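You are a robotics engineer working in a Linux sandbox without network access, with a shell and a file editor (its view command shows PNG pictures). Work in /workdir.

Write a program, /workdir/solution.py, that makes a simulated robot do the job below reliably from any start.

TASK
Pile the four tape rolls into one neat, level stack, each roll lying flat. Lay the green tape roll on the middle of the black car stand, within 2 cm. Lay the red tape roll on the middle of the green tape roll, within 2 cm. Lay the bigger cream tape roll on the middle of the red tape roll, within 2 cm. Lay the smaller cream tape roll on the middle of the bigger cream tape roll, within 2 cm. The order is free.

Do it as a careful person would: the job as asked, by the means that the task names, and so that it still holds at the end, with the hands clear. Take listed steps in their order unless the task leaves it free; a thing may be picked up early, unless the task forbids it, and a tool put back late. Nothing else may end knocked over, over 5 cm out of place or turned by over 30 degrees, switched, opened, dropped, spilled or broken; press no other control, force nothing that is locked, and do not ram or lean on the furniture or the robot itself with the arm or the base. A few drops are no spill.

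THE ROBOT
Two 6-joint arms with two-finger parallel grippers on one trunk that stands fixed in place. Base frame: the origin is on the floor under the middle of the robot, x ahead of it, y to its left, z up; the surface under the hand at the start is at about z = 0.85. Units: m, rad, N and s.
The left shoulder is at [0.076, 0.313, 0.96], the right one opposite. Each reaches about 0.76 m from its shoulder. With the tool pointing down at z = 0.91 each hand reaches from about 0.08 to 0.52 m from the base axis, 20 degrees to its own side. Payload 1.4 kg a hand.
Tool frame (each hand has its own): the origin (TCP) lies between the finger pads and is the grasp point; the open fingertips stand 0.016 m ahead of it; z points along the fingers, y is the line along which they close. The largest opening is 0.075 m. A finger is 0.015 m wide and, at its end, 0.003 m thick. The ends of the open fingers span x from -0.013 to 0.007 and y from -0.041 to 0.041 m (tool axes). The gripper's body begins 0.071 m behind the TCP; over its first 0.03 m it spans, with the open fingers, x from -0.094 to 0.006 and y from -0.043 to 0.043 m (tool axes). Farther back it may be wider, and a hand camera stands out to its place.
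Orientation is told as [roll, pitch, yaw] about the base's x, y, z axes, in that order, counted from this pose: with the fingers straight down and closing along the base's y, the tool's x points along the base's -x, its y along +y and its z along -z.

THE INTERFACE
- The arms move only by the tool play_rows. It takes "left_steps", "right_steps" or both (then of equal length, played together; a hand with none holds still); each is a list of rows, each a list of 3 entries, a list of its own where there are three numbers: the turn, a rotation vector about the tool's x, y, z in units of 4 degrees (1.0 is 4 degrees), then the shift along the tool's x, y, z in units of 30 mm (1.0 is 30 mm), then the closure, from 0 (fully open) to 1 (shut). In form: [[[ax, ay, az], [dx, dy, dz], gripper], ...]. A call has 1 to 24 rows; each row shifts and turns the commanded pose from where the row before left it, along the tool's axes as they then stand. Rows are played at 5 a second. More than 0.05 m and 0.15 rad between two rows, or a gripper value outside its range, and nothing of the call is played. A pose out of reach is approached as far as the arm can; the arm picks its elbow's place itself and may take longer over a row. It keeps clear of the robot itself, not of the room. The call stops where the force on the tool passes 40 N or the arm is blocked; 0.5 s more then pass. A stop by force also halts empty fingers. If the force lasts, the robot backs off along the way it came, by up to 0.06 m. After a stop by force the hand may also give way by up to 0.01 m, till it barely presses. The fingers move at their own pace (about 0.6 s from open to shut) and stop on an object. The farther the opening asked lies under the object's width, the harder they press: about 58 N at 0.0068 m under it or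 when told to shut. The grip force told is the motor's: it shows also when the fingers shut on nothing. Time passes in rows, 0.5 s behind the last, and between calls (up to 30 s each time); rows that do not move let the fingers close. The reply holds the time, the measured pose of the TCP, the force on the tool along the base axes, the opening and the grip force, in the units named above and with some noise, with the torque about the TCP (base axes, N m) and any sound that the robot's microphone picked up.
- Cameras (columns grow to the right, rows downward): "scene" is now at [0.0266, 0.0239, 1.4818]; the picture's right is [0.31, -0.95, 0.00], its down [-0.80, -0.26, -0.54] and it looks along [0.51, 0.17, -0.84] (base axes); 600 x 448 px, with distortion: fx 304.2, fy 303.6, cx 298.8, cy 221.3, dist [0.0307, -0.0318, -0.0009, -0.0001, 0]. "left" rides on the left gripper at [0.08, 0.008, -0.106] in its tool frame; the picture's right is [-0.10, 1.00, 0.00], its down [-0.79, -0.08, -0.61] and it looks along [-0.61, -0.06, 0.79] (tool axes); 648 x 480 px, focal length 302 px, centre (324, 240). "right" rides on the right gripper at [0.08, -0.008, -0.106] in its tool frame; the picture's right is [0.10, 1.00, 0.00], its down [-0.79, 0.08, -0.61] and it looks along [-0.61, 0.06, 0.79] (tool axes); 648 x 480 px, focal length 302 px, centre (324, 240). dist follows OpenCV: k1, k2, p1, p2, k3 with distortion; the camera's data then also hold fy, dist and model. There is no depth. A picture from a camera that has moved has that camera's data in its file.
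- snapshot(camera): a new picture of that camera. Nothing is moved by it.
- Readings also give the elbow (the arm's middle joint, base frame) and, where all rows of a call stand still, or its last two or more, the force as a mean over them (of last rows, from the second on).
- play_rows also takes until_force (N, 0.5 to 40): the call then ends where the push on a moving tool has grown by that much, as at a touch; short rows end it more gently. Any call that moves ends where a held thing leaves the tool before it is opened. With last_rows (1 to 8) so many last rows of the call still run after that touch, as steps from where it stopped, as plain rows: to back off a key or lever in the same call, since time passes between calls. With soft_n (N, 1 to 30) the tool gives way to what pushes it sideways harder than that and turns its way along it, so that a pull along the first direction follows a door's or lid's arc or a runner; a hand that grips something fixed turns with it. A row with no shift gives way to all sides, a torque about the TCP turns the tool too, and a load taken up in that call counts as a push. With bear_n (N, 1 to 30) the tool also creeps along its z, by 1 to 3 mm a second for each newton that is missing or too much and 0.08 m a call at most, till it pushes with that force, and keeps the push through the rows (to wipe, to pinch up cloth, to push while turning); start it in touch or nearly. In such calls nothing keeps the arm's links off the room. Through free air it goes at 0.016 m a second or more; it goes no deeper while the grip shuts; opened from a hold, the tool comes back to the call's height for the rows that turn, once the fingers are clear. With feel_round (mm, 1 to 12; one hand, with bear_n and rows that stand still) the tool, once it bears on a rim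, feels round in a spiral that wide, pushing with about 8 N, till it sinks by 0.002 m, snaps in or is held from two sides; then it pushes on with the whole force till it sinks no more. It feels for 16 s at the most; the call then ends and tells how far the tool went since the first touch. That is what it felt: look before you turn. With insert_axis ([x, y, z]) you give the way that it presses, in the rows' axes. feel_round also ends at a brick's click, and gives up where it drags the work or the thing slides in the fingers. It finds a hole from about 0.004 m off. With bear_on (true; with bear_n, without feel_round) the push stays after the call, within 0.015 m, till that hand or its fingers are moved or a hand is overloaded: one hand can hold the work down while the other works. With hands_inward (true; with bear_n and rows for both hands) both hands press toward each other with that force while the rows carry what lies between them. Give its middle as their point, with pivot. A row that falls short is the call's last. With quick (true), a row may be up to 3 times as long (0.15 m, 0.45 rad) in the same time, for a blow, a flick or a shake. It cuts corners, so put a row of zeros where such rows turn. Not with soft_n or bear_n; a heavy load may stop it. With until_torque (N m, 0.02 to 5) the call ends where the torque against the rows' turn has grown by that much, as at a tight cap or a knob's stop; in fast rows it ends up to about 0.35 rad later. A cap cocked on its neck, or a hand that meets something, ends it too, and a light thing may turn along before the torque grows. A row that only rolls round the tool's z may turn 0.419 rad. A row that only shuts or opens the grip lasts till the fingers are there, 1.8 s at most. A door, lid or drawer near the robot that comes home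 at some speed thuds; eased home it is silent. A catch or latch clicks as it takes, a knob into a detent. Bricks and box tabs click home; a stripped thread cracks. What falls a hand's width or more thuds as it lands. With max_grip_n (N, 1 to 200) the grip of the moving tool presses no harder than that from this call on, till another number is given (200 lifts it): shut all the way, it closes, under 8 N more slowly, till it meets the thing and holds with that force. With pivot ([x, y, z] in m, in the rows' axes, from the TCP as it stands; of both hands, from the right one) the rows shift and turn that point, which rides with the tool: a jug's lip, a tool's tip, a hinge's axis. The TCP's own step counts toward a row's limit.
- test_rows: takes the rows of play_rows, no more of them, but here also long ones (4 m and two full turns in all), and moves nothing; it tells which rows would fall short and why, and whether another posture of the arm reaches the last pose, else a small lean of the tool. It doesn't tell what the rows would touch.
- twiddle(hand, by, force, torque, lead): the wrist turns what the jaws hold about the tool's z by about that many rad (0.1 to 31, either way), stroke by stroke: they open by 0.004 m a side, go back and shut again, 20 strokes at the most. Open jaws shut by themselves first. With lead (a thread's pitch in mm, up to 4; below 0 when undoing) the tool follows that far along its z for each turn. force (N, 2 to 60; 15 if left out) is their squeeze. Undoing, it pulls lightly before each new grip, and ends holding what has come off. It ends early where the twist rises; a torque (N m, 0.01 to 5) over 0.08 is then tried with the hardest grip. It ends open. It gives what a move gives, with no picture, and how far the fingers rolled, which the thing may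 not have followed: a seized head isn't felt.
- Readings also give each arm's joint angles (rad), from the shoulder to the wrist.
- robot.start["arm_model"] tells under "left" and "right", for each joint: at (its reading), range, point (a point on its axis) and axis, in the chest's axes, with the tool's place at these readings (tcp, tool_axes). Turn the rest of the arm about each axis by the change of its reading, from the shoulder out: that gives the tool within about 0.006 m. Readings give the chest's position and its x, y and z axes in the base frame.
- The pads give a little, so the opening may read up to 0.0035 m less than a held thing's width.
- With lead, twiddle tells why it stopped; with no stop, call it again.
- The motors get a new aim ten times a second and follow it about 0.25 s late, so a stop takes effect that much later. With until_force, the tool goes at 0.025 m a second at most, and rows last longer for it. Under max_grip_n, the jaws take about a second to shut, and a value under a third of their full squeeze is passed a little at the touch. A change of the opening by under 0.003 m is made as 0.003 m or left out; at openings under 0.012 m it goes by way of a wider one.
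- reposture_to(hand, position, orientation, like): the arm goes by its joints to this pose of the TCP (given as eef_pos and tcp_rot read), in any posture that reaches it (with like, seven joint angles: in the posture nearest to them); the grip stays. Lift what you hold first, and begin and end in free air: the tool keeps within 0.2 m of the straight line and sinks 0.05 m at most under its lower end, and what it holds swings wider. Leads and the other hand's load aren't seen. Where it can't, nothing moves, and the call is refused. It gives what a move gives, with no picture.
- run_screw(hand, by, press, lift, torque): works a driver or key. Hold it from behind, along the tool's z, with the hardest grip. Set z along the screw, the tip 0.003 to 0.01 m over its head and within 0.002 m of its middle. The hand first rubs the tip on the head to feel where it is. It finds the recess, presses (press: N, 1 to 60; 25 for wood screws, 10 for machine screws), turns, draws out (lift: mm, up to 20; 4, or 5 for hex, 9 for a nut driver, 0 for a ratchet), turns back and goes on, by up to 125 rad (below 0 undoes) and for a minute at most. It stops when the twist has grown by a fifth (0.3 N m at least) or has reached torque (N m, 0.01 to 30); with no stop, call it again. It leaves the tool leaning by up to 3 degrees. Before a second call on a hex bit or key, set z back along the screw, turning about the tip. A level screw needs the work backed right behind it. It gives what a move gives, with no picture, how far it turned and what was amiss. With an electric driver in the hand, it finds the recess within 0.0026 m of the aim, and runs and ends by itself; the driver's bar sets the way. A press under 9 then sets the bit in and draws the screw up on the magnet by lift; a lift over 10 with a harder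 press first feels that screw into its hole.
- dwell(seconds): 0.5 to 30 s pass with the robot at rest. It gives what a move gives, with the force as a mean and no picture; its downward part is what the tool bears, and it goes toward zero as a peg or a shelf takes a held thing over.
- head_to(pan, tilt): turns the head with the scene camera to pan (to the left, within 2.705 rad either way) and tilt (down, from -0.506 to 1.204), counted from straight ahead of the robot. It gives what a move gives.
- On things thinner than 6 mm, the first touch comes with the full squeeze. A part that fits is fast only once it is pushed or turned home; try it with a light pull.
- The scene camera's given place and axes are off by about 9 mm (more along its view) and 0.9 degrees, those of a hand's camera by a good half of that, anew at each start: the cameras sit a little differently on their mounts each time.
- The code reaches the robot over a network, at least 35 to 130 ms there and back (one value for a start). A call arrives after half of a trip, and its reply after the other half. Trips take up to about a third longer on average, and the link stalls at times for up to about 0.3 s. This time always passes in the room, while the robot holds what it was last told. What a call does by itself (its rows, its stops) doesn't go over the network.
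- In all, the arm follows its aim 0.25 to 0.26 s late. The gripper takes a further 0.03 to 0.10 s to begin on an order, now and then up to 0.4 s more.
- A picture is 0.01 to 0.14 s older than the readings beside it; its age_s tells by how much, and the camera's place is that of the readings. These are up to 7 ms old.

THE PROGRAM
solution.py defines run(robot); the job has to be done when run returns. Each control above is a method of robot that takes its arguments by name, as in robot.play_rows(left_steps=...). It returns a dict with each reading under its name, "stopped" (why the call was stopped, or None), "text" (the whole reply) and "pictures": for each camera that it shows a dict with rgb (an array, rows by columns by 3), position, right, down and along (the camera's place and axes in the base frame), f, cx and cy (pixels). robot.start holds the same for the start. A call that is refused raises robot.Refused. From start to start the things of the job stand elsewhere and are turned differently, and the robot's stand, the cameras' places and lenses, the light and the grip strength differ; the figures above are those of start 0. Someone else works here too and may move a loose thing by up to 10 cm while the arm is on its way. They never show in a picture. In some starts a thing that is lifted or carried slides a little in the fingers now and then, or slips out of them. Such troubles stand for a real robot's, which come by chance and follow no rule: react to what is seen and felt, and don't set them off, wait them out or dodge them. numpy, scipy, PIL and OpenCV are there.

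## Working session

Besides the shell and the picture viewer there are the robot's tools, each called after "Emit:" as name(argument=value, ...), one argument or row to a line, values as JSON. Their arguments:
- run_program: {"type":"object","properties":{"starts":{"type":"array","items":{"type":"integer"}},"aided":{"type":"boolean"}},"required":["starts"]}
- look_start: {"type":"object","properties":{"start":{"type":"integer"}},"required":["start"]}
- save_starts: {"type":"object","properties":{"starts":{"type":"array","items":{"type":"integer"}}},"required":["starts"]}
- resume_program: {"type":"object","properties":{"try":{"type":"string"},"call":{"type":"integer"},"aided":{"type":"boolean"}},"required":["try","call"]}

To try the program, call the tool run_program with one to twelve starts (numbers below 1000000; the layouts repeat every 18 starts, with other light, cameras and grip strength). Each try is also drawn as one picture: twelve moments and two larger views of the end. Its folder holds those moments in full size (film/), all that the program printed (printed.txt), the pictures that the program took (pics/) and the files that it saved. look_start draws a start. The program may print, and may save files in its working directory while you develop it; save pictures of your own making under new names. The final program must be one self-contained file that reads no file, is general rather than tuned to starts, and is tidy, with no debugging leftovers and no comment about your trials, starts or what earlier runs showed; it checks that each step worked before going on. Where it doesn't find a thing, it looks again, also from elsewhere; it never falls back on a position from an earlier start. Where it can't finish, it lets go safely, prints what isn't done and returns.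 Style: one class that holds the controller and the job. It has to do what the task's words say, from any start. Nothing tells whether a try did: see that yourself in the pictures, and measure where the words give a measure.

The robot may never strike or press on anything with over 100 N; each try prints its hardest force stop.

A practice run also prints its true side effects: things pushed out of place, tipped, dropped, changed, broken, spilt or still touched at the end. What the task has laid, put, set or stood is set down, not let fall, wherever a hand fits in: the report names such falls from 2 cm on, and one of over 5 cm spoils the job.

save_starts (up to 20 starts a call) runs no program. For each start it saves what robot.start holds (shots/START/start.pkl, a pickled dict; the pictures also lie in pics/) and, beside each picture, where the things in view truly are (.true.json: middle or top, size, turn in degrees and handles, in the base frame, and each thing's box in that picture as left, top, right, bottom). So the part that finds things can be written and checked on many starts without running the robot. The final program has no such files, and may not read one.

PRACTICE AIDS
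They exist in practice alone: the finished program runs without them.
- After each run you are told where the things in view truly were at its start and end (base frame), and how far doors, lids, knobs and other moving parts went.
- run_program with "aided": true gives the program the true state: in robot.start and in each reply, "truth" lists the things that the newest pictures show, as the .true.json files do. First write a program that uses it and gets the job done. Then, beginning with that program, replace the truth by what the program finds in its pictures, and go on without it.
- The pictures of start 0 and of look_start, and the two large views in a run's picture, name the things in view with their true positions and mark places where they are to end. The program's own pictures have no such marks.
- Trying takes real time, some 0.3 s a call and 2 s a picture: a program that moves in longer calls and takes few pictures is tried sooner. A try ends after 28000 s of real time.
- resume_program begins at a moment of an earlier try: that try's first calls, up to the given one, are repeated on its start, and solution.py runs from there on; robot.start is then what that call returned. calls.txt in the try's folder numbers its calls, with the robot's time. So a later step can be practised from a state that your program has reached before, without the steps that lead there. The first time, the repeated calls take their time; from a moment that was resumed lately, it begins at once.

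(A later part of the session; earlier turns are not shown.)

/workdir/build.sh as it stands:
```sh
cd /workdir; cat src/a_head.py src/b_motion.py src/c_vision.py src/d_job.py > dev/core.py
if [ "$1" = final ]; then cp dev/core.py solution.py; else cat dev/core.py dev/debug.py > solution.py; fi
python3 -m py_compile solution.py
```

```bash
cd /workdir && sh build.sh final && cp solution.py final_v7.py && wc solution.py && sed -n 1,420p solution.py
```

```text
 1383  8046 72150 solution.py
"""Stack four tape rolls on the car stand: green, red, big cream, small cream.

The scene camera finds the things roughly. Every grasp and every setting down is then
steered with the hand's own camera, by fitting the things' shapes to the picture's edges.
"""
import cv2
import numpy as np
from scipy.spatial.transform import Rotation

# The things (m). A roll's core is the dark disc or the card tube seen on its face.
BENCH_Z = 0.85
STAND = "car stand"
STAND_HEIGHT = 0.052
# Plates of the stand: half length, half width, corner radius, lower and upper height.
STAND_PLATES = ((0.054, 0.038, 0.008, 0.045, 0.052), (0.0615, 0.0475, 0.010, 0.0, 0.006))
ROLLS = {
    "green roll": dict(radius=0.031, height=0.019, core=0.0205, hole=0.017, tint="green"),
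    "red roll": dict(radius=0.031, height=0.019, core=0.0205, hole=0.017, tint="red"),
    "big cream roll": dict(radius=0.021, height=0.028, core=0.0127, hole=None, tint="cream"),
    "small cream roll": dict(radius=0.014, height=0.013, core=0.0078, hole=None, tint="cream"),
}
ORDER = list(ROLLS)
WORK_AREA = ((0.24, 0.82), (-0.50, 0.50))
FARTHEST_STAND, FARTHEST_ROLL = 0.66, 0.72  # from the nearer arm's upright axis

# The hand (tool frame, m).
SIDES = {"left": 1.0, "right": -1.0}
TOOL_DOWN = np.diag([-1.0, 1.0, -1.0])
MAX_GAP, HAND_LENGTH = 0.075, 0.2
FINGER_TIP = np.array([0.0065, 0.0016, 0.0155])
PAD_POINT = np.array([0.0, 0.0, 0.008])
# Corners of one finger, with y counted outward from its pad.
FINGER_HULL = np.array([[0.006, 0.0, 0.016], [0.006, 0.003, 0.016], [-0.006, 0.0, 0.016],
                        [0.006, 0.019, -0.040], [0.006, 0.025, -0.058], [0.006, 0.0, -0.058],
                        [-0.080, 0.0, -0.060]])
RAIL_EDGE = np.array([[0.006, -0.065, -0.056], [0.006, 0.065, -0.056]])
# Balls (x, y, z, radius) that cover the hand behind its fingers: camera, stalk, rails, motor.
HAND_BALLS = np.array([[0.087, 0.0, -0.115, 0.019], [0.055, 0.0, -0.128, 0.012],
                       [0.020, 0.0, -0.133, 0.012], [-0.008, 0.0, -0.078, 0.020],
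                       [-0.008, 0.048, -0.068, 0.020], [-0.008, -0.048, -0.068, 0.020],
                       [-0.065, 0.040, -0.078, 0.028], [-0.065, -0.040, -0.078, 0.028],
                       [-0.044, 0.0, -0.110, 0.040], [-0.044, 0.0, -0.166, 0.045]])
# Balls along the camera's line of sight to the pads.
SIGHT_BALLS = np.array([[0.060, 0.0, -0.078, 0.004], [0.045, 0.0, -0.056, 0.006], [0.030, 0.0, -0.035, 0.008]])
ROW_TURN, ROW_SHIFT, MAX_ROWS = np.radians(4.0), 0.03, 24

# The arm (m): its upright axis, its links, and the wrist's place in the tool frame.
ARM_AXIS = np.array([0.06, 0.30, 0.96])
SHOULDER_OUT, UPPER_ARM, FOREARM, FOREARM_BEND, WRIST_LINK = 0.02, 0.264, 0.2522, 0.2402, 0.074
WRIST_POINT = np.array([-0.044, 0.0, -0.1663])
WRIST_PITCH_LIMIT, WRIST_ROLL_LIMIT, ELBOW_LIMIT = 1.536, 2.059, 3.054
JOINT_SLACK = np.array([2.0, 9.0, 8.0, 5.0, 1.5, 1.0]) * 1e-3  # how far (rad) each joint trails its aim
LEAST_REACH, LEAST_TRAVEL = 0.004, 0.005  # spare reach (m) and joint travel (rad) that every aim keeps

# Choices.
TILTS = np.radians([12, 18, 24, 29, 33, 37, 40, 43, 46, 48, 50, 52])
SWINGS = np.radians([0, -12, 12, -25, 25, -40, 40, -55, 55])
PARK, PARK_LOADED = np.array([0.27, 0.42, 1.02]), np.array([0.39, 0.30, 0.98])
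HEAD_VIEWS = ((0.0, 0.92), (0.3, 0.8), (-0.3, 1.0))
HOVER, SET_BACK = 0.075, 0.025
DRAG_TILT, DRAG_ROLL, DRAG_WAY = np.radians(59), np.radians(45), 0.04
PUSH_TILT = np.radians(46)
STRETCH_PER_ROW = 0.4  # change of 1 / sqrt(spare reach)
GRIP_FORCE, PAD_GIVE = 20.0, 0.001
SEARCH_SPOTS = ((0.44, 0.30, 1.07), (0.44, 0.10, 1.07), (0.28, 0.10, 1.07))
REACHES = (6, 5, 4, 3, 2.5, 2, 2, 2)  # how far (px) each round of a fit looks for edges
MAX_ROUNDS = 22

UP = np.array([0.0, 0.0, 1.0])
FLAT = np.eye(3)[None]
STAND_TURNS = Rotation.from_euler("z", np.arange(0, 180, 10)[:, None], degrees=True).as_matrix()
RIM_TURNS = Rotation.from_euler("yz", [(90, yaw) for yaw in range(0, 180, 20)], degrees=True).as_matrix()


def turn(vector):
    return Rotation.from_rotvec(vector).as_matrix()


def turn_vector(matrix):
    return Rotation.from_matrix(matrix).as_rotvec()


def squared_up(matrix):
    """The nearest exact rotation."""
    return Rotation.from_matrix(matrix).as_matrix()


def camera_axes(picture):
    return squared_up(np.array([picture["right"], picture["down"], picture["along"]], float).T)


def turn_between(a, b):
    """The shortest turn that takes the unit vector a to b."""
    axis = np.cross(a, b)
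    size = np.linalg.norm(axis)
    return turn(axis / max(size, 1e-9) * np.arctan2(size, a @ b))


def unit(vector):
    return vector / np.maximum(np.linalg.norm(vector, axis=-1, keepdims=True), 1e-9)


def ramp(value, low, high):
    return np.clip((value - low) / (high - low), 0.0, 1.0)


def grid(*axes):
    return np.stack(np.meshgrid(*axes, indexing="ij"), -1).reshape(-1, len(axes))


def around(reach, step):
    """Offsets from -reach to reach, with zero among them."""
    count = int(round(reach / step))
    return np.arange(-count, count + 1) * step


def tool_axes(heading, tilt):
    """The tool leaning outward by tilt toward a heading, its fingers closing level."""
    heading, tilt = np.broadcast_arrays(heading, tilt)
    angles = np.c_[-tilt.ravel(), heading.ravel()]
    return Rotation.from_euler("yz", angles).as_matrix().reshape(heading.shape + (3, 3)) @ TOOL_DOWN


def heading_of(axes):
    return np.arctan2(axes[1, 2], axes[0, 2])


def slant(thing):
    """The angle between a thing's axis and the upright."""
    return np.arccos(min(abs(thing["pose"][2, 2]), 1.0))


def on_rim(thing):
    return slant(thing) > np.pi / 4


def top_of(thing):
    if thing["name"] == STAND:
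        return thing["at"][2]
    roll = ROLLS[thing["name"]]
    return thing["at"][2] + (roll["radius"] if on_rim(thing) else roll["height"] / 2)


def apart(a, b):
    """Level distance between two points."""
    return float(np.linalg.norm((a - b)[:2]))


class TapeStacker:
    """Controller and job. A step that fails raises RuntimeError; the job then looks anew.

    A thing is a dict: name, at (a roll's middle, the middle of the stand's top) and pose.
    """

    def __init__(self, robot):
        self.robot = robot
        self.state = robot.start
        self.hands = {side: self.new_hand(side) for side in SIDES}
        self.things = {}
        self.stack = []  # each laid roll's middle, counted from the middle of the stand's top
        self.held = None
        self.scene_shifts = []
        self.lost = set()  # things that a hand didn't find where they were last seen
        self.fallen = set()  # rolls that may have come to stand on their rim
        self.false_leads = []  # names and places where a hand found nothing
        self.failed_ways = []  # places and headings of grasps that came to nothing
        self.bare_spots = np.zeros((0, 3))
        self.tries = dict.fromkeys(ORDER, 0)
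        for side in SIDES:
            self.make_view(self.state["pictures"][side], side)

    def new_hand(self, side):
        position, axes = self.read_pose(side)
        picture = self.state["pictures"][side]
        return dict(aim=(position, axes), closure=0.0, lean=np.eye(3), mount_shifts=[],
                    camera_axes=axes.T @ camera_axes(picture),
                    camera_place=axes.T @ (picture["position"] - position))

    # ------------------------------------------------------------------ moving

    def read_pose(self, side):
        axes = Rotation.from_euler("xyz", self.state[side + "_tcp_rot"]).as_matrix() @ TOOL_DOWN
        return np.array(self.state[side + "_eef_pos"], float), axes

    def pose(self, side):
        """The tool's pose, with its axes corrected by what its camera has shown."""
        position, axes = self.read_pose(side)
        return position, axes @ self.hands[side]["lean"]

    def gap(self, side):
        return self.state[side + "_finger_gap"]

    def play(self, side, aims):
        """Send the arm through a list of aims, one row each."""
        hand, rows = self.hands[side], []
        for (position, axes), (following, following_axes) in zip([hand["aim"]] + aims, aims):
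            rows.append([(turn_vector(axes.T @ following_axes) / ROW_TURN).tolist(),
                         (axes.T @ (following - position) / ROW_SHIFT).tolist(), hand["closure"]])
        for first in range(0, len(rows), MAX_ROWS):
            part = slice(first, first + MAX_ROWS)
            self.state = self.robot.play_rows(max_grip_n=GRIP_FORCE, **{side + "_steps": rows[part]})
            hand["aim"], stopped = aims[part][-1], self.state["stopped"]
            if stopped:
                hand["aim"] = self.read_pose(side)
                still = [[0.0] * 3, [0.0] * 3, hand["closure"]]
                self.state = self.robot.play_rows(**{side + "_steps": [still] * 8})
            self.check_hold()
            if stopped:
                raise RuntimeError(f"the {side} arm stopped ({stopped})")
            if "out of reach" in self.state["text"]:
                self.reset_aim(side)
                return

    def reset_aim(self, side):
        """A row that falls short leaves the arm's aim unknown, so give it a new one close by."""
        hand = self.hands[side]
        hand["aim"] = self.read_pose(side)
        position, axes = self.within_reach(side, hand["aim"][0] + 0.005 * UP, self.pose(side)[1], 0.012)
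        axes = axes @ hand["lean"].T
        self.state = self.robot.reposture_to(
            hand=side, position=position.tolist(), like=list(self.state[side + "_joint angles"]),
            orientation=Rotation.from_matrix(axes @ TOOL_DOWN).as_euler("xyz").tolist())
        hand["aim"] = position, axes

    def check_hold(self):
        if self.held and self.gap(self.held["side"]) < 0.4 * ROLLS[self.held["name"]]["height"]:
            name, self.held = self.held["name"], None
            self.things.pop(name, None)
            self.fallen.add(name)
            raise RuntimeError(f"the {name} slipped out of the fingers")

    def move(self, side, *poses, step=0.04):
        """Straight legs through true poses, each eased in and out.

        A nearly straight arm strays from its readings when it bends fast, so it goes slowly there.
        """
        hand, aims = self.hands[side], []
        position, axes = hand["aim"]
        times = np.linspace(0, 1, 101)
        shares = (times * times * (3 - 2 * times))[:, None]
        for goal, goal_axes in poses:
            goal, goal_axes = self.within_reach(side, goal, goal_axes, LEAST_REACH)
            goal_axes = goal_axes @ hand["lean"].T
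            shift, twist = goal - position, turn_vector(axes.T @ goal_axes)
            reach = self.posture(side, position + shares * shift, axes @ turn(shares * twist) @ hand["lean"])[0]
            stretching = np.abs(np.diff(np.maximum(reach, 0.0015) ** -0.5)) / STRETCH_PER_ROW
            moving = 1.5 * max(np.linalg.norm(shift) / step, np.linalg.norm(twist) / 0.13) * np.diff(times)
            rows = np.r_[0.0, np.cumsum(np.maximum(stretching, moving) + 1e-6)]
            for share in np.interp(np.linspace(0, rows[-1], int(rows[-1]) + 2)[1:], rows, shares[:, 0]):
                aims.append((position + share * shift, axes @ turn(share * twist)))
            position, axes = goal, goal_axes
        self.play(side, aims + aims[-1:])

    def nudge(self, side, position, axes, tolerance=0.0015, rounds=3):
        """A short, exact move: the aim of each joint that has to turn leads by its slack."""
        hand = self.hands[side]
        for _ in range(rounds):
            now, now_axes = self.read_pose(side)
            rates = self.joint_rates(side)
            wanted, lead = (np.linalg.solve(rates, np.r_[p - now, turn_vector(a @ now_axes.T)])
                            for p, a in ((position, axes @ hand["lean"].T), hand["aim"]))
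            way = np.sign(wanted) * (np.abs(wanted) > 0.2 * JOINT_SLACK)
            extra = rates @ (way * np.clip(way * lead, JOINT_SLACK, 3 * JOINT_SLACK))
            self.move(side, (position + extra[:3], turn(extra[3:]) @ axes), step=0.008)
            if np.linalg.norm(self.read_pose(side)[0] - position) < tolerance:
                return

    def joint_rates(self, side):
        """How the tool shifts and turns with each of the six joints, one column a joint."""
        position, axes = self.read_pose(side)
        shoulder, elbow, wrist = self.posture(side, *self.pose(side))[2]
        base, centre = ARM_AXIS * [1, SIDES[side], 1], position + axes @ WRIST_POINT
        normal = unit(np.cross(UP, shoulder - base))
        joints = ((base, UP), (shoulder, normal), (elbow, normal), (wrist, normal),
                  (centre, unit(np.cross(normal, centre - wrist))), (centre, axes[:, 2]))
        return np.array([np.r_[np.cross(axis, position - point), axis] for point, axis in joints]).T

    def set_gap(self, side, gap):
        hand = self.hands[side]
        hand["closure"] = float(np.clip(1 - gap / MAX_GAP, 0.0, 1.0))
        self.play(side, [hand["aim"]] * 4)

    def travel(self, side, goal):
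        """Go to a pose, by a raised way where the straight one passes too near to something."""
        start, ways = self.pose(side), []
        things = [thing for name, thing in self.things.items()
                  if not (self.held and name == self.held["name"])]
        for rise in (None, 0.0, 0.03, 0.06, 0.09, 0.12):
            way = [start, goal]
            if rise is not None:
                level = max(start[0][2], goal[0][2]) + rise
                way[1:1] = [self.within_reach(side, np.r_[p[:2], level], axes, 0.01) for p, axes in way]
            shares = np.linspace(0, 1, 20)[:, None]
            positions = np.vstack([a[0] + shares * (b[0] - a[0]) for a, b in zip(way, way[1:])])
            axes = np.vstack([a[1] @ turn(shares * turn_vector(a[1].T @ b[1])) for a, b in zip(way, way[1:])])
            room = self.clearance(side, positions, axes, things, self.gap(side), self.held)
            ways.append((room.min(), way))
            if room.min() >= min(0.035, room[0] - 0.002, room[-1] - 0.002):
                ways = ways[-1:]
                break
        self.move(side, *max(ways, key=lambda entry: entry[0])[1][1:], step=0.03 if self.held else 0.045)

    def withdraw(self, side, height):
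        """Up and clear of whatever is under the fingers."""
        position, axes = self.pose(side)
        self.move(side, self.hover(side, position, axes, min(height, 0.025)),
                  self.hover(side, position, axes, height), step=0.02)

    def park(self, side):
        """Take a hand out of the scene camera's way."""
        goal = (PARK_LOADED if self.held and self.held["side"] == side else PARK) * [1, SIDES[side], 1]
        position = self.pose(side)[0]
        if np.linalg.norm(position - goal) < 0.03:
            return
        low = self.top_near(position) + 0.06 - position[2]
        if low > 0.005:
            self.withdraw(side, low)
        self.travel(side, (goal, tool_axes(self.bearing(side, goal), np.radians(15))))

    def top_near(self, position):
        """The height of what stands around a place."""
        return max([BENCH_Z + 0.02] + [top_of(thing) for name, thing in self.things.items()
                                       if apart(thing["at"], position) < 0.1
                                       and not (self.held and name == self.held["name"])])

    # ------------------------------------------------------------------ reach and room

    @staticmethod
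    def bearing(side, position):
        offset = position - ARM_AXIS * [1, SIDES[side], 1]
        return np.arctan2(offset[..., 1], offset[..., 0])

    def posture(self, side, position, axes):
        """Spare reach (m), spare joint travel (rad), and the shoulder, elbow and wrist."""
        base, axes = ARM_AXIS * [1, SIDES[side], 1], axes @ self.hands[side]["lean"].T
        centre = position + axes @ WRIST_POINT
        outward = unit((centre - base) * [1, 1, 0])
        normal, pointing = np.cross(UP, outward), axes[..., 2]
        link = unit(pointing - normal * (pointing * normal).sum(-1, keepdims=True))
        shoulder, wrist = base + SHOULDER_OUT * outward, centre - WRIST_LINK * link
        out, up = ((wrist - shoulder) * outward).sum(-1), (wrist - shoulder)[..., 2]
        span = np.hypot(out, up)
        cosine = (span ** 2 - UPPER_ARM ** 2 - FOREARM ** 2) / (2 * UPPER_ARM * FOREARM)
        bend = np.arccos(np.clip(cosine, -1, 1))
        lift = np.arctan2(out, up) - np.arctan2(FOREARM * np.sin(bend), UPPER_ARM + FOREARM * np.cos(bend))
        elbow = shoulder + UPPER_ARM * (outward * np.sin(lift)[..., None] + UP * np.cos(lift)[..., None])
        pitch = np.pi - np.arctan2((link * outward).sum(-1), -link[..., 2]) - lift - bend - FOREARM_BEND
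        roll = np.arccos(np.clip((axes[..., 0] * np.cross(normal, link)).sum(-1), -1, 1))
        travel = np.min([WRIST_PITCH_LIMIT - np.abs(pitch), WRIST_ROLL_LIMIT - roll,
                         ELBOW_LIMIT - bend - FOREARM_BEND], axis=0)
        return UPPER_ARM + FOREARM - span, travel, (shoulder, elbow, wrist)

    def within_reach(self, side, position, axes, margin):
        """The pose, drawn toward the shoulder and leant outward till the arm has this much spare reach.

        The spare joint travel that it keeps grows with the margin.
        """
        least_travel = LEAST_TRAVEL + (margin - LEAST_REACH) / HAND_LENGTH
        for _ in range(60):
            reach, travel, _ = self.posture(side, position, axes)
            bearing = self.bearing(side, position)
            if reach < margin:
                inward = -np.array([np.cos(bearing), np.sin(bearing), 0.0])
                position = position + inward * (margin - reach + 2e-4)
            elif travel < least_travel:
                axes = turn(0.015 * np.array([np.sin(bearing), -np.cos(bearing), 0.0])) @ axes
            else:
                break
        return position, axes

    def hover(self, side, position, axes, height):
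        """A pose above another one. The higher it is, the more spare reach it keeps."""
        margin = min(LEAST_REACH + 0.1 * max(height, 0.0), 0.012)
        return self.within_reach(side, position + height * UP, axes, margin)

    def lookout(self, side, position, axes):
        """A pose above and short of a goal, from which the hand's camera sees all round it."""
        position = position + HOVER * UP - SET_BACK * unit(axes[:, 2] * [1, 1, 0])
        return self.within_reach(side, position, axes, 0.018)

    def clearance(self, side, position, axes, things, gap=None, held=None):
        """Least distance of hand, arm and line of sight from the things; with a gap, of the fingers too."""
        balls = [HAND_BALLS, SIGHT_BALLS]
        if gap is not None:
            balls += [[[0.0, sign * (gap / 2 + 0.002), 0.009, 0.008],
                       [-0.008, sign * (gap / 2 + 0.006), -0.022, 0.015]] for sign in (-1, 1)]
        if held:
            roll, angles = ROLLS[held["name"]], np.arange(8) * np.pi / 4
            rim = np.c_[np.cos(angles), np.sin(angles), 0 * angles] @ held["pose"].T
            size = roll["height"] / 2
            balls.append(np.c_[held["at"] + rim * (roll["radius"] - 0.7 * size), np.full(8, size)])
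        balls = np.vstack(balls)
        shoulder, elbow, wrist = self.posture(side, position, axes)[2]
        links = [a + t * (b - a) for a, b in ((shoulder, elbow), (elbow, wrist)) for t in (0.4, 0.6, 0.8, 1)]
        centres = np.concatenate([position[..., None, :] + balls[:, :3] @ np.swapaxes(axes, -1, -2),
                                  np.stack(links, -2)], -2)
        radii = np.r_[balls[:, 3], np.full(len(links), 0.038)]
        room = centres[..., 0, 2] - radii[0] - BENCH_Z + 0.007
        for thing in things:
            offset = centres[..., :2] - thing["at"][:2]
            if thing["name"] == STAND:
                beyond = np.abs(offset @ thing["pose"][:2, :2]) - STAND_PLATES[1][:2]
                level = np.linalg.norm(np.maximum(beyond, 0.0), axis=-1)
            else:
                level = np.maximum(np.linalg.norm(offset, axis=-1) - ROLLS[thing["name"]]["radius"], 0.0)
            above = np.maximum(centres[..., 2] - top_of(thing), 0.0)
            room = np.minimum(room, (np.hypot(level, above) - radii).min(-1))
        return room

    # ------------------------------------------------------------------ planning

    @staticmethod
    def opening(name):
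        return min(MAX_GAP, 2 * ROLLS[name]["radius"] + 0.026)

    @staticmethod
    def grip_point(name, middle, axes):
        """Where the TCP is when the pads hold a roll, with their tips above its lower face."""
        height = ROLLS[name]["height"]
        position = middle - axes @ PAD_POINT
```

```bash
cd /workdir && sed -n 420,900p solution.py
```

```text
        position = middle - axes @ PAD_POINT
        position[..., 2] = middle[..., 2] - height / 2 + 0.001 + 0.19 * height - (axes @ FINGER_TIP)[..., 2]
        return position

    def pose_costs(self, side, name, middles, tilts=TILTS, axis=UP):
        """For each middle and tilt: the cost of handling the roll there, and the best heading.

        A roll on its rim is best met along its axis, where its face shows.
        """
        middles = middles[:, None, None]
        headings = self.bearing(side, middles) + SWINGS + 0 * tilts[:, None]
        axes = tool_axes(headings, tilts[:, None])
        position = self.grip_point(name, middles, axes)
        reach, travel, _ = self.posture(side, position, axes)
        others = [thing for other, thing in self.things.items() if other != name]
        beside = [thing for thing in others if top_of(thing) > middles[..., 2].min()]
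        drawn_back = position + 0.025 * (UP - unit(axes[..., 2] * [1, 1, 0]))
        room = np.min([self.clearance(side, position, axes, others),
                       self.clearance(side, drawn_back, axes, others),
                       self.clearance(side, position, axes, beside, self.opening(name)) + 0.005], axis=0)
        lacking = np.maximum([0.006 - reach, 0.008 - room, -0.1 * travel], 0.0).sum(0)
        cost = (np.abs(SWINGS) + 5 * ramp(-reach, -0.035, 0.0) ** 2 + 2 * ramp(-travel, -0.15, 0.0)
                + 4 * ramp(-room, -0.035, 0.0) ** 2 + 6 * (axes[..., 1] @ axis) ** 2 + 1500 * lacking)
        for place, heading in self.failed_ways:
            near = np.linalg.norm((middles - place)[..., :2], axis=-1) < 0.025
            cost += 3 * near * ramp(np.cos(headings - heading), 0.8, 1.0)
        best = cost.argmin(-1)[..., None]
        return np.take_along_axis(cost, best, -1)[..., 0], np.take_along_axis(headings, best, -1)[..., 0]

    def seat(self, name, support):
        """The middle of a roll that lies centred on a support."""
        return np.r_[support["at"][:2], top_of(support) + ROLLS[name]["height"] / 2]

    def free_spots(self, name):
        """Bare places on the bench where a roll can be put down to be taken anew."""
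        spots = self.bare_spots + UP * ROLLS[name]["height"] / 2
        for other, thing in self.things.items():
            if other != name:
                size = 0.08 if other == STAND else ROLLS[other]["radius"]
                far = np.linalg.norm((spots - thing["at"])[:, :2], axis=1)
                spots = spots[far > size + ROLLS[name]["radius"] + 0.03]
        return spots

    def onward_costs(self, name, spots):
        """The cost of taking a roll from each spot straight to the stack."""
        goal = self.seat(name, self.support_of(name))[None]
        return np.min([self.pose_costs(side, name, spots)[0] + self.pose_costs(side, name, goal)[0]
                       + self.tilt_costs(TILTS) for side in SIDES], axis=(0, 2))

    @staticmethod
    def tilt_costs(tilts):
        return 2.0 * (tilts / TILTS[-1]) ** 3

    def plan_pick(self, name, sides):
        """The hand and its axes for a grasp, with an eye to where the roll has to go."""
        middle = self.things[name]["at"][None].copy()
        if middle[0, 2] < BENCH_Z + STAND_HEIGHT - 0.01:
            middle[0, 2] = BENCH_Z + ROLLS[name]["height"] / 2
        goal = self.seat(name, self.support_of(name))[None]
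        spots = self.free_spots(name)
        onward = self.onward_costs(name, spots)[:, None] + 4.0 if len(spots) else None
        plans = []
        for side in sides:
            cost, headings = self.pose_costs(side, name, middle, axis=self.things[name]["pose"][:, 2])
            after = self.pose_costs(side, name, goal)[0][0]
            if len(spots):
                after = np.minimum(after, (self.pose_costs(side, name, spots)[0] + onward).min(0))
            total = cost[0] + after + self.tilt_costs(TILTS)
            best = total.argmin()
            plans.append((total[best], side, tool_axes(headings[0, best], TILTS[best])))
        return min(plans, key=lambda plan: plan[0])[1:]

    def plan_place(self, side, name, aside):
        """Where the held roll goes (None for the stack, or a spot) and the tool's heading there."""
        tilt = np.array([np.arctan2(-self.held["pose"][0, 2], -self.held["pose"][2, 2])])
        cost, headings = self.pose_costs(side, name, self.seat(name, self.support_of(name))[None], tilt)
        spots = self.free_spots(name)
        if (aside or cost[0, 0] > 6.0) and len(spots):
            spot_costs, spot_headings = self.pose_costs(side, name, spots, tilt)
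            total = spot_costs[:, 0] + self.onward_costs(name, spots) + 4.0
            if aside or total.min() < cost[0, 0]:
                return spots[total.argmin()], spot_headings[total.argmin(), 0]
        return None, headings[0, 0]

    def support_of(self, name):
        return self.things[([STAND] + ORDER)[ORDER.index(name)]]

    # ------------------------------------------------------------------ pictures

    def make_view(self, picture, side=None):
        """A picture with its camera and the colour maps that the searches use."""
        image = cv2.GaussianBlur(picture["rgb"].astype(np.float32), (0, 0), 0.7)
        pixels = image[::4, ::4].reshape(-1, 3)
        ranked = pixels[np.argsort(pixels.sum(1))]
        white = ranked[int(0.7 * len(ranked)):int(0.9 * len(ranked))].mean(0)
        image = image / np.maximum(white, 1.0)
        red, green, blue = np.moveaxis(image + 0.03, -1, 0)
        view = dict(
            side=side, image=image, light=image.mean(-1),
            green=ramp(1 - np.maximum(red, blue) / green, 0.08, 0.25),
            red=ramp(1 - np.maximum(green, blue) / red, 0.35, 0.55),
            cream=ramp(1 - 2 * blue / (red + green), 0.0, 0.07),
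            position=np.array(picture["position"], float),
            axes=camera_axes(picture),
            focal=np.array([picture["f"], picture.get("fy", picture["f"])]),
            centre=np.array([picture["cx"], picture["cy"]]), dist=picture.get("dist"),
            covered=np.zeros(image.shape[:2], np.float32))
        if side:
            hand = self.hands[side]
            view["read_tool"] = view["axes"] @ hand["camera_axes"].T
            view["tcp"] = view["position"] - view["read_tool"] @ hand["camera_place"]
            view["gap"] = self.gap(side)
            self.seat_camera(view)
            self.measure_mount(view)
            self.mask_gripper(view)
        return view

    def seat_camera(self, view):
        """Place a hand's camera by what is known of its mount and of the wrist's error."""
        hand = self.hands[view["side"]]
        shift = np.median(hand["mount_shifts"], axis=0) if hand["mount_shifts"] else 0.0
        view["tool"] = view["read_tool"] @ hand["lean"]
        view["position"] = view["tcp"] + view["tool"] @ (hand["camera_place"] + shift)
        view["axes"] = view["tool"] @ hand["camera_axes"]

    @staticmethod
    def project(view, points):
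        local = (points - view["position"]) @ view["axes"]
        xy = local[..., :2] / np.maximum(local[..., 2:], 1e-3)
        if view["dist"] is not None:
            k1, k2, p1, p2, k3 = view["dist"]
            x, y = xy[..., 0], xy[..., 1]
            r2 = np.minimum(x * x + y * y, 2.0)
            radial = 1 + r2 * (k1 + r2 * (k2 + r2 * k3))
            xy = np.stack([x * radial + 2 * p1 * x * y + p2 * (r2 + 2 * x * x),
                           y * radial + 2 * p2 * x * y + p1 * (r2 + 2 * y * y)], -1)
        return xy * view["focal"] + view["centre"]

    @staticmethod
    def sample(image, pixels, outside=None):
        """Values of an image at pixels given in an array of shape (rows, columns, 2)."""
        border = cv2.BORDER_REPLICATE if outside is None else cv2.BORDER_CONSTANT
        pixels = np.clip(pixels, -1e4, 1e4).astype(np.float32)
        return cv2.remap(image, pixels, None, cv2.INTER_LINEAR, borderMode=border,
                         borderValue=outside or 0.0)

    def on_hand(self, view, points):
        return self.project(view, view["tcp"] + points @ view["tool"].T)

    def measure_mount(self, view):
        """Find from the fingertips in the picture how the camera sits on its mount."""
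        if view["gap"] < 0.04 or self.held:
            return
        hand = self.hands[view["side"]]
        tips = (FINGER_TIP + [0, view["gap"] / 2, 0]) * [[1, -1, 1], [1, 1, 1]]
        seen = [self.find_fingertip(view, pixel) for pixel in self.on_hand(view, tips)]
        if any(pixel is None for pixel in seen):
            return
        rays = unit(np.c_[(np.array(seen) - view["centre"]) / view["focal"], [1, 1]]
                    @ hand["camera_axes"].T)
        across = np.vstack([np.eye(3) - np.outer(ray, ray) for ray in rays])
        wanted = np.r_[across[:3] @ tips[0], across[3:] @ tips[1]]
        place = np.linalg.lstsq(across, wanted, rcond=None)[0]
        shift = place - hand["camera_place"]
        if np.linalg.norm(across @ place - wanted) < 0.0015 and np.linalg.norm(shift) < 0.03:
            hand["mount_shifts"].append(shift)
            self.seat_camera(view)

    @staticmethod
    def find_fingertip(view, pixel):
        """The top of the dark wedge near a pixel, or None where its background is dark."""
        zoom, half = 4, 50
        left, top = np.round(pixel).astype(int) - half
        patch = view["light"][max(top, 0):top + 2 * half, max(left, 0):left + 2 * half]
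        if patch.shape != (2 * half, 2 * half):
            return None
        patch = cv2.resize(patch, None, fx=zoom, fy=zoom, interpolation=cv2.INTER_LINEAR)
        dark, bright = np.percentile(patch[-40:], 5), np.median(patch[:40])
        if dark > 0.6 * bright:
            return None
        labels = cv2.connectedComponents((patch < (dark + bright) / 2).astype(np.uint8))[1]
        lowest = labels[-1][labels[-1] > 0]
        if not len(lowest):
            return None
        wedge = labels == np.bincount(lowest).argmax()
        widths = wedge.sum(1) / zoom
        row = int(np.argmax(widths >= 2))
        if not 2 * zoom < row < len(wedge) - 14 * zoom:
            return None
        if widths[row + 3 * zoom] > 11 or not 7 < widths[row + 12 * zoom] < 21:
            return None
        column = np.nonzero(wedge[row + zoom])[0].mean()
        return np.array([left + (column + 0.5) / zoom - 0.5, top + row / zoom - 0.5])

    def mask_gripper(self, view):
        view["fingers"] = np.zeros_like(view["covered"])
        for sign in (-1, 1):
            hull = (FINGER_HULL + [0, view["gap"] / 2, 0]) * [1, sign, 1]
            self.paint(view["fingers"], self.on_hand(view, hull), 4)
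        rail = self.on_hand(view, RAIL_EDGE)
        self.paint(view["covered"], np.vstack([rail, rail + [0, 300]]), 4)

    @staticmethod
    def paint(mask, pixels, margin):
        hull = cv2.convexHull(np.round(np.clip(pixels, -1e4, 1e4)).astype(np.int32))
        cv2.fillConvexPoly(mask, hull, 1.0)
        cv2.polylines(mask, [hull], True, 1.0, 2 * margin)

    def behind(self, view, things):
        """The same view with everything masked that these rolls cover."""
        view = dict(view, covered=view["covered"].copy())
        for thing in things:
            self.paint(view["covered"], self.project(view, self.outline(view, thing)[0]),
                       3 if view["side"] else 1)
        return view

    def visible(self, view, points, pixels):
        hidden = self.sample(view["covered"], pixels, 1.0) > 0.5
        if view["side"]:
            beside = np.abs((points - view["tcp"]) @ view["tool"][:, 1]) > view["gap"] / 2 + 0.003
            hidden |= beside & (self.sample(view["fingers"], pixels) > 0.5)
        return ~hidden

    # ------------------------------------------------------------------ coarse search

    def probe(self, view, key, points):
        """Map values at points of shape (guesses, samples, 3); NaN where they are hidden."""
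        pixels = self.project(view, points)
        return np.where(self.visible(view, points, pixels), self.sample(view[key], pixels), np.nan)

    @staticmethod
    def average(values, otherwise):
        """Mean of each row's visible values; rows with few of them lean toward a default."""
        count = np.isfinite(values).sum(1)
        missing = np.maximum(0.35 * values.shape[1] - count, 0.0)
        return (np.nansum(values, 1) + missing * otherwise) / (count + missing)

    @staticmethod
    def rings(view, middles, pose):
        """Gives a function for points on circles about a roll's axis, laid out toward the camera."""
        eye = (view["position"] - middles) @ pose
        toward, axis = unit(eye * [1, 1, 0]) @ pose.T, np.sign(eye[:, 2:]) * pose[:, 2]
        across = np.cross(axis, toward)

        def ring(size, height, angles):
            return (middles + height * axis)[:, None] + size * (
                toward[:, None] * np.cos(angles)[:, None] + across[:, None] * np.sin(angles)[:, None])

        return ring

    def roll_scores(self, view, name, middles, pose, on_bench):
        """How well a roll with its middle at each of these places explains the picture (0 to 1)."""
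        roll, ring = ROLLS[name], self.rings(view, middles, pose)
        radius, core, top = roll["radius"], roll["core"], roll["height"] / 2
        full, near = np.linspace(0, 2 * np.pi, 12, endpoint=False), np.linspace(-1.2, 1.2, 7)
        face = ring((radius + core) / 2, top, full)
        wall = np.hstack([ring(radius, 0.5 * top, near), ring(radius, -0.5 * top, near)])
        outside = np.hstack([ring(radius + 0.006, -top, near), ring(radius + 0.006, top, near + np.pi),
                             ring(radius + 0.006, 0.0, np.array([-1.5, 1.5]))])
        clear = 1.0
        if on_bench:
            for points in (outside, ring(radius + 0.03, -top, 1.5 * near)):
                bench = ramp(self.probe(view, "light", points), 0.4, 0.65)
                clear = clear * ramp(self.average(bench, 1.0), 0.3, 0.7)
        disc = np.hstack([ring(0.65 * core, top, full), ring(0.0, top, full[:3])])
        bare = np.hstack([ring(0.7 * core, top, full), outside])
        tint = (self.average(self.probe(view, roll["tint"], np.hstack([face, wall])), 0.0)
                - self.average(self.probe(view, roll["tint"], bare), 0.3))
        if roll["tint"] != "cream":
            return clear * tint
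        body = np.hstack([face, disc, wall])
        tinted = self.average(self.probe(view, "green", body) + self.probe(view, "red", body), 0.0)
        plain = 1 - ramp(tinted, 0.0, 0.05 if on_bench else 0.25)
        if pose[2, 2] < 0.5:  # on its rim, a cream roll's face is shaded and the bench shows through its core
            return clear * plain * tint
        face_light, disc_light = self.probe(view, "light", face), self.probe(view, "light", disc)
        bright, dark = self.average(face_light, 0.0), self.average(disc_light, 1.0)
        uneven = (self.average(np.abs(face_light - bright[:, None]), 0.2)
                  + self.average(np.abs(disc_light - dark[:, None]), 0.2))
        contrast = (bright - dark - uneven) / np.maximum(bright, 0.6)
        yellow = self.average(self.probe(view, "cream", wall), 0.5)
        lit = ramp(self.average(self.probe(view, "light", wall), 0.6), 0.25, 0.45)
        return clear * plain * contrast / 0.6 * lit * (0.6 + 0.4 * yellow)

    def stand_scores(self, view, middles, pose, on_bench):
        """How well the stand, with its top's middle at each of these places, fits (0 to 1)."""
        inside, outside = [], []
        for plate, facing in zip(STAND_PLATES, (-1, 1)):
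            rim, normals = self.plate_rim(plate, 4)
            normals = normals @ pose.T
            rim = middles[:, None] + rim @ pose.T + UP * (plate[4] - STAND_HEIGHT)
            free = facing * ((view["position"] - rim) * normals).sum(-1) > 0
            shown = True
            if self.stack:
                offset = (rim - middles[:, None]) * [1, 1, 0]
                away = unit((middles - view["position"]) * [1, 1, 0])[:, None]
                shown = (offset * away).sum(-1) < 0.7 * np.linalg.norm(offset, axis=-1)
            inside.append(np.where(shown, self.probe(view, "light", rim - 0.006 * normals), np.nan))
            outside.append(np.where(shown & free, self.probe(view, "light", rim + 0.009 * normals), np.nan))
        inside, outside = np.hstack(inside), np.hstack(outside)
        bench = self.average(np.where(outside > 0.6, outside, np.nan), 0.8)[:, None]
        turned = 0.0 if on_bench else abs(pose[:, 0] @ self.things[STAND]["pose"][:, 1])
        return (self.average(ramp(outside / bench, 0.55, 0.8), 0.3)
                - self.average(ramp(inside / bench, 0.6, 0.85), 1.0) - 0.15 * turned)

    def search(self, view, name, places, poses, on_bench):
        """A few likely, distinct places for a thing, as things with a score."""
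        scores = np.zeros((len(poses), len(places)))
        for row, pose in zip(scores, poses):
            for part in np.array_split(np.arange(len(places)), len(places) // 10000 + 1):
                part = part[self.promising(view, name, places[part], pose)]
                if len(part) and name == STAND:
                    row[part] = self.stand_scores(view, places[part], pose, on_bench)
                elif len(part):
                    row[part] = self.roll_scores(view, name, places[part], pose, on_bench)
        turns, scores, found = scores.argmax(0), scores.max(0), []
        count, spacing = (8, 0.014) if view["side"] and name == STAND else (4, 0.02)
        while len(found) < count and scores.max() > self.least_score(view, name):
            best = scores.argmax()
            found.append(dict(name=name, at=places[best], pose=poses[turns[best]], score=scores[best]))
            scores[np.linalg.norm(places - places[best], axis=1) < spacing] = 0.0
        return found

    @staticmethod
    def least_score(view, name):
        """The small roll's core is only a few blurred pixels in the scene camera."""
        return 0.4 if name == STAND else 0.18 if name == ORDER[-1] and not view["side"] else 0.3

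    def promising(self, view, name, places, pose):
        """A quick test that rules out most places: some of the thing's colour has to be there."""
        ring, cross = self.rings(view, places, pose), np.arange(4) * np.pi / 2
        if name == STAND:
            light = self.probe(view, "light", ring(0.034, 0.0, cross))
            return ((light > 0.75).sum(1) < 3) & (light < 0.75).any(1)
        roll = ROLLS[name]
        if roll["tint"] == "cream":
            core = ring(0.4 * roll["core"], roll["height"] / 2, cross)
            return (self.probe(view, "light", core) < 0.82).any(1)
        return (self.probe(view, roll["tint"], ring(0.026, roll["height"] / 2, cross)) > 0.4).any(1)

    # ------------------------------------------------------------------ edge fit

    @staticmethod
    def plate_rim(plate, count):
        """Points along a rounded plate's rim and their outward normals, in its own axes."""
        length, width, corner = plate[:3]
        points, normals = [], []
        for quarter in range(4):
            out, along = turn(UP * quarter * np.pi / 2).T[:2]
            depth, half = (length, width) if quarter % 2 == 0 else (width, length)
            points += [out * depth + along * (half - corner) * t for t in np.linspace(-1, 1, count)]
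            normals += [out] * count + [unit(out + along)]
            points.append(out * (depth - corner) + along * (half - corner) + normals[-1] * corner)
        return np.array(points), np.array(normals)

    def outline(self, view, thing, fine=False):
        """A thing's edges as this camera sees them; the fine ones only help a fit that is close.

        Gives points, the edge's direction at each, a direction out of the shape, and a sign:
        1 where the picture must get brighter outward, -1 darker, 0 where it may do either.
        """
        eye = (view["position"] - thing["at"]) @ thing["pose"]
        parts = self.stand_edges(eye, fine) if thing["name"] == STAND else self.roll_edges(thing["name"], eye)
        points, outward = (np.vstack([part[i] for part in parts]) for i in (0, 1))
        along = np.vstack([np.broadcast_to(part[2], part[0].shape) for part in parts])
        signs = np.concatenate([np.full(len(part[0]), part[3]) for part in parts])
        shape = thing["pose"].T @ thing.get("squash", np.eye(3))
        return thing["at"] + points @ shape, along @ shape, outward @ shape, signs

    @staticmethod
    def roll_edges(name, eye):
        roll = ROLLS[name]
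        radius, top = roll["radius"], UP * roll["height"] / 2 * (1 if eye[2] >= 0 else -1)
        bearing = np.arctan2(eye[1], eye[0])
        grazing = np.arccos(min(1.0, radius / max(np.hypot(eye[0], eye[1]), 1e-6)))
        angles = (np.arange(48) - 23.5) * np.pi / 24
        out = np.c_[np.cos(bearing + angles), np.sin(bearing + angles), 0 * angles]
        along, near = np.cross(UP, out), np.abs(angles) < grazing
        face_seen = abs(eye[2]) - abs(top[2]) > 0.05 * np.linalg.norm(eye)
        rim = near | face_seen
        parts = [(out[rim] * radius + top, out[rim], along[rim], 0),
                 (out[near] * radius - top, out[near], along[near], 0)]
        for angle in (bearing - grazing, bearing + grazing) if grazing > 0.3 else ():
            flank = np.tile([np.cos(angle), np.sin(angle), 0.0], (7, 1))
            parts.append((flank * radius + np.linspace(-0.7, 0.7, 7)[:, None] * top, flank, UP, 0))
        if face_seen and roll["hole"]:
            parts += [(out * roll["core"] + top, out, along, -1), (out * roll["hole"] + top, out, along, 1)]
        elif face_seen:
            parts.append((out * roll["core"] + top, out, along, 1))
        return parts

    def stand_edges(self, eye, fine):
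        parts = []
        for plate, other in zip(STAND_PLATES, STAND_PLATES[::-1]):
            rim, normals = self.plate_rim(plate, 14)
            facing = ((eye - rim) * normals).sum(1) > 0
            rim = rim + UP * (np.where(facing, plate[3], plate[4])[:, None] - STAND_HEIGHT)
            # An edge that is seen against the other plate, or hidden by it, doesn't show.
            shows = np.ones(len(rim), bool)
            for level in other[3:]:
                share = (level - STAND_HEIGHT - eye[2]) / (rim[:, 2:] - eye[2])
                shows &= (np.abs(eye + share * (rim - eye))[:, :2] > np.add(other[:2], 0.003)).any(1)
            parts.append((rim[shows], normals[shows], np.cross(UP, normals[shows]), 1))
            if fine and plate[3] > other[3]:  # but the upper plate's near edge is a faint light line
                faint = facing & ~shows
                parts.append((rim[faint], -normals[faint], np.cross(UP, normals[faint]), 1))
        return parts

    def find_edges(self, view, pixels, normals, signs, reach):
        """Offset (px) and strength of the likeliest edge along each normal."""
        steps = np.arange(-reach - 1.0, reach + 1.01, 0.5)
        colours = self.sample(view["image"], pixels[:, None] + steps[:, None] * normals[:, None])
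        change = colours[:, 2:] - colours[:, :-2]
        brighter = change.mean(-1)
        strength = np.sqrt(brighter ** 2 + 3 * ((change - brighter[..., None]) ** 2).mean(-1))
        strength *= brighter * signs[:, None] >= 0
        before, here, after = strength[:, :-2], strength[:, 1:-1], strength[:, 2:]
        steps = steps[2:-2]
        peaks = np.where((here >= before) & (here > after), here, 0.0)
        chosen = np.arange(len(pixels)), np.argmax(np.sqrt(peaks) * np.exp(-(steps / reach) ** 2), 1)
        bend = np.minimum(before - 2 * here + after, -1e-9)[chosen]
        return steps[chosen[1]] + np.clip(0.25 * (before - after)[chosen] / bend, -0.5, 0.5), peaks[chosen]

    def fit(self, view, start, spread, tilt_spread, reaches=REACHES):
        """Fit a thing's pose to the picture's edges, held near its start by the two spreads.

        The result's support is the share of its visible edges that the picture confirms.
        """
        thing = dict(start, support=0.0, shown=0.0, edges=0)
        yaw_spread = 0.3 if thing["name"] == STAND or on_rim(thing) else 1e-3
        stiffness = 1 / np.r_[np.broadcast_to(spread, 3), tilt_spread, tilt_spread, yaw_spread] ** 2
        for reach in reaches:
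            points, along, outward, signs = self.outline(view, thing, view["side"] and reach in REACHES)
            if not len(points):
                break
            pixels = self.project(view, points)
            normals = unit(self.project(view, points + 1e-4 * along) - pixels)[:, ::-1] * [1, -1]

            def motion(direction):
                return ((self.project(view, points + 1e-4 * direction) - pixels) * normals).sum(1) / 1e-4

            normals *= np.where(motion(outward) < 0, -1, 1)[:, None]
            shown = self.visible(view, points[None], pixels[None])[0]
            tube = signs < 0
            offsets, strengths = self.find_edges(view, pixels, normals, np.maximum(signs, 0), reach)
            if tube.any():
                inner = self.find_edges(self.tinted(view, thing), pixels[tube], normals[tube],
                                        -signs[tube], reach)
                offsets[tube], strengths[tube] = inner
            weights = shown * ramp(strengths, 0.008, 0.05) / (1 + (offsets / (0.25 * reach)) ** 2)
            slopes = np.array([motion(axis) for axis in np.eye(3)]
                              + [motion(np.cross(axis, points - thing["at"])) for axis in np.eye(3)]).T
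            strayed = np.r_[thing["at"] - start["at"], turn_vector(thing["pose"] @ start["pose"].T)]
            step = np.linalg.solve(slopes.T @ (slopes * weights[:, None]) + np.diag(stiffness),
                                   slopes.T @ (weights * offsets) - stiffness * strayed)
            confirmed = shown & (np.abs(offsets) < 1.0) & (strengths > 0.015)
            thing.update(at=thing["at"] + step[:3], pose=squared_up(turn(step[3:]) @ thing["pose"]),
                         support=confirmed.sum() / max(shown.sum(), 20), shown=shown.mean(),
                         edges=shown.sum())
        return thing

    @staticmethod
    def tinted(view, thing):
        """The view with the roll's tint in place of its colours."""
        return dict(image=cv2.merge([0.3 * view[ROLLS[thing["name"]]["tint"]]] * 3))

    # ------------------------------------------------------------------ finding things

    def look(self, camera):
        picture = self.robot.snapshot(camera=camera)["pictures"][camera]
        return self.make_view(picture, camera if camera in SIDES else None)

    def look_from(self, side, spot):
        position = np.multiply(spot, [1, SIDES[side], 1])
        axes = tool_axes(self.bearing(side, position), np.radians(20))
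        self.travel(side, self.within_reach(side, position, axes, 0.02))
        return self.look(side)

    def matches(self, view, name, places, on_bench=False):
        """The thing fitted to the picture at each of the places that explain it well."""
        starts, found = self.search(view, name, places, STAND_TURNS if name == STAND else FLAT, on_bench), []
```

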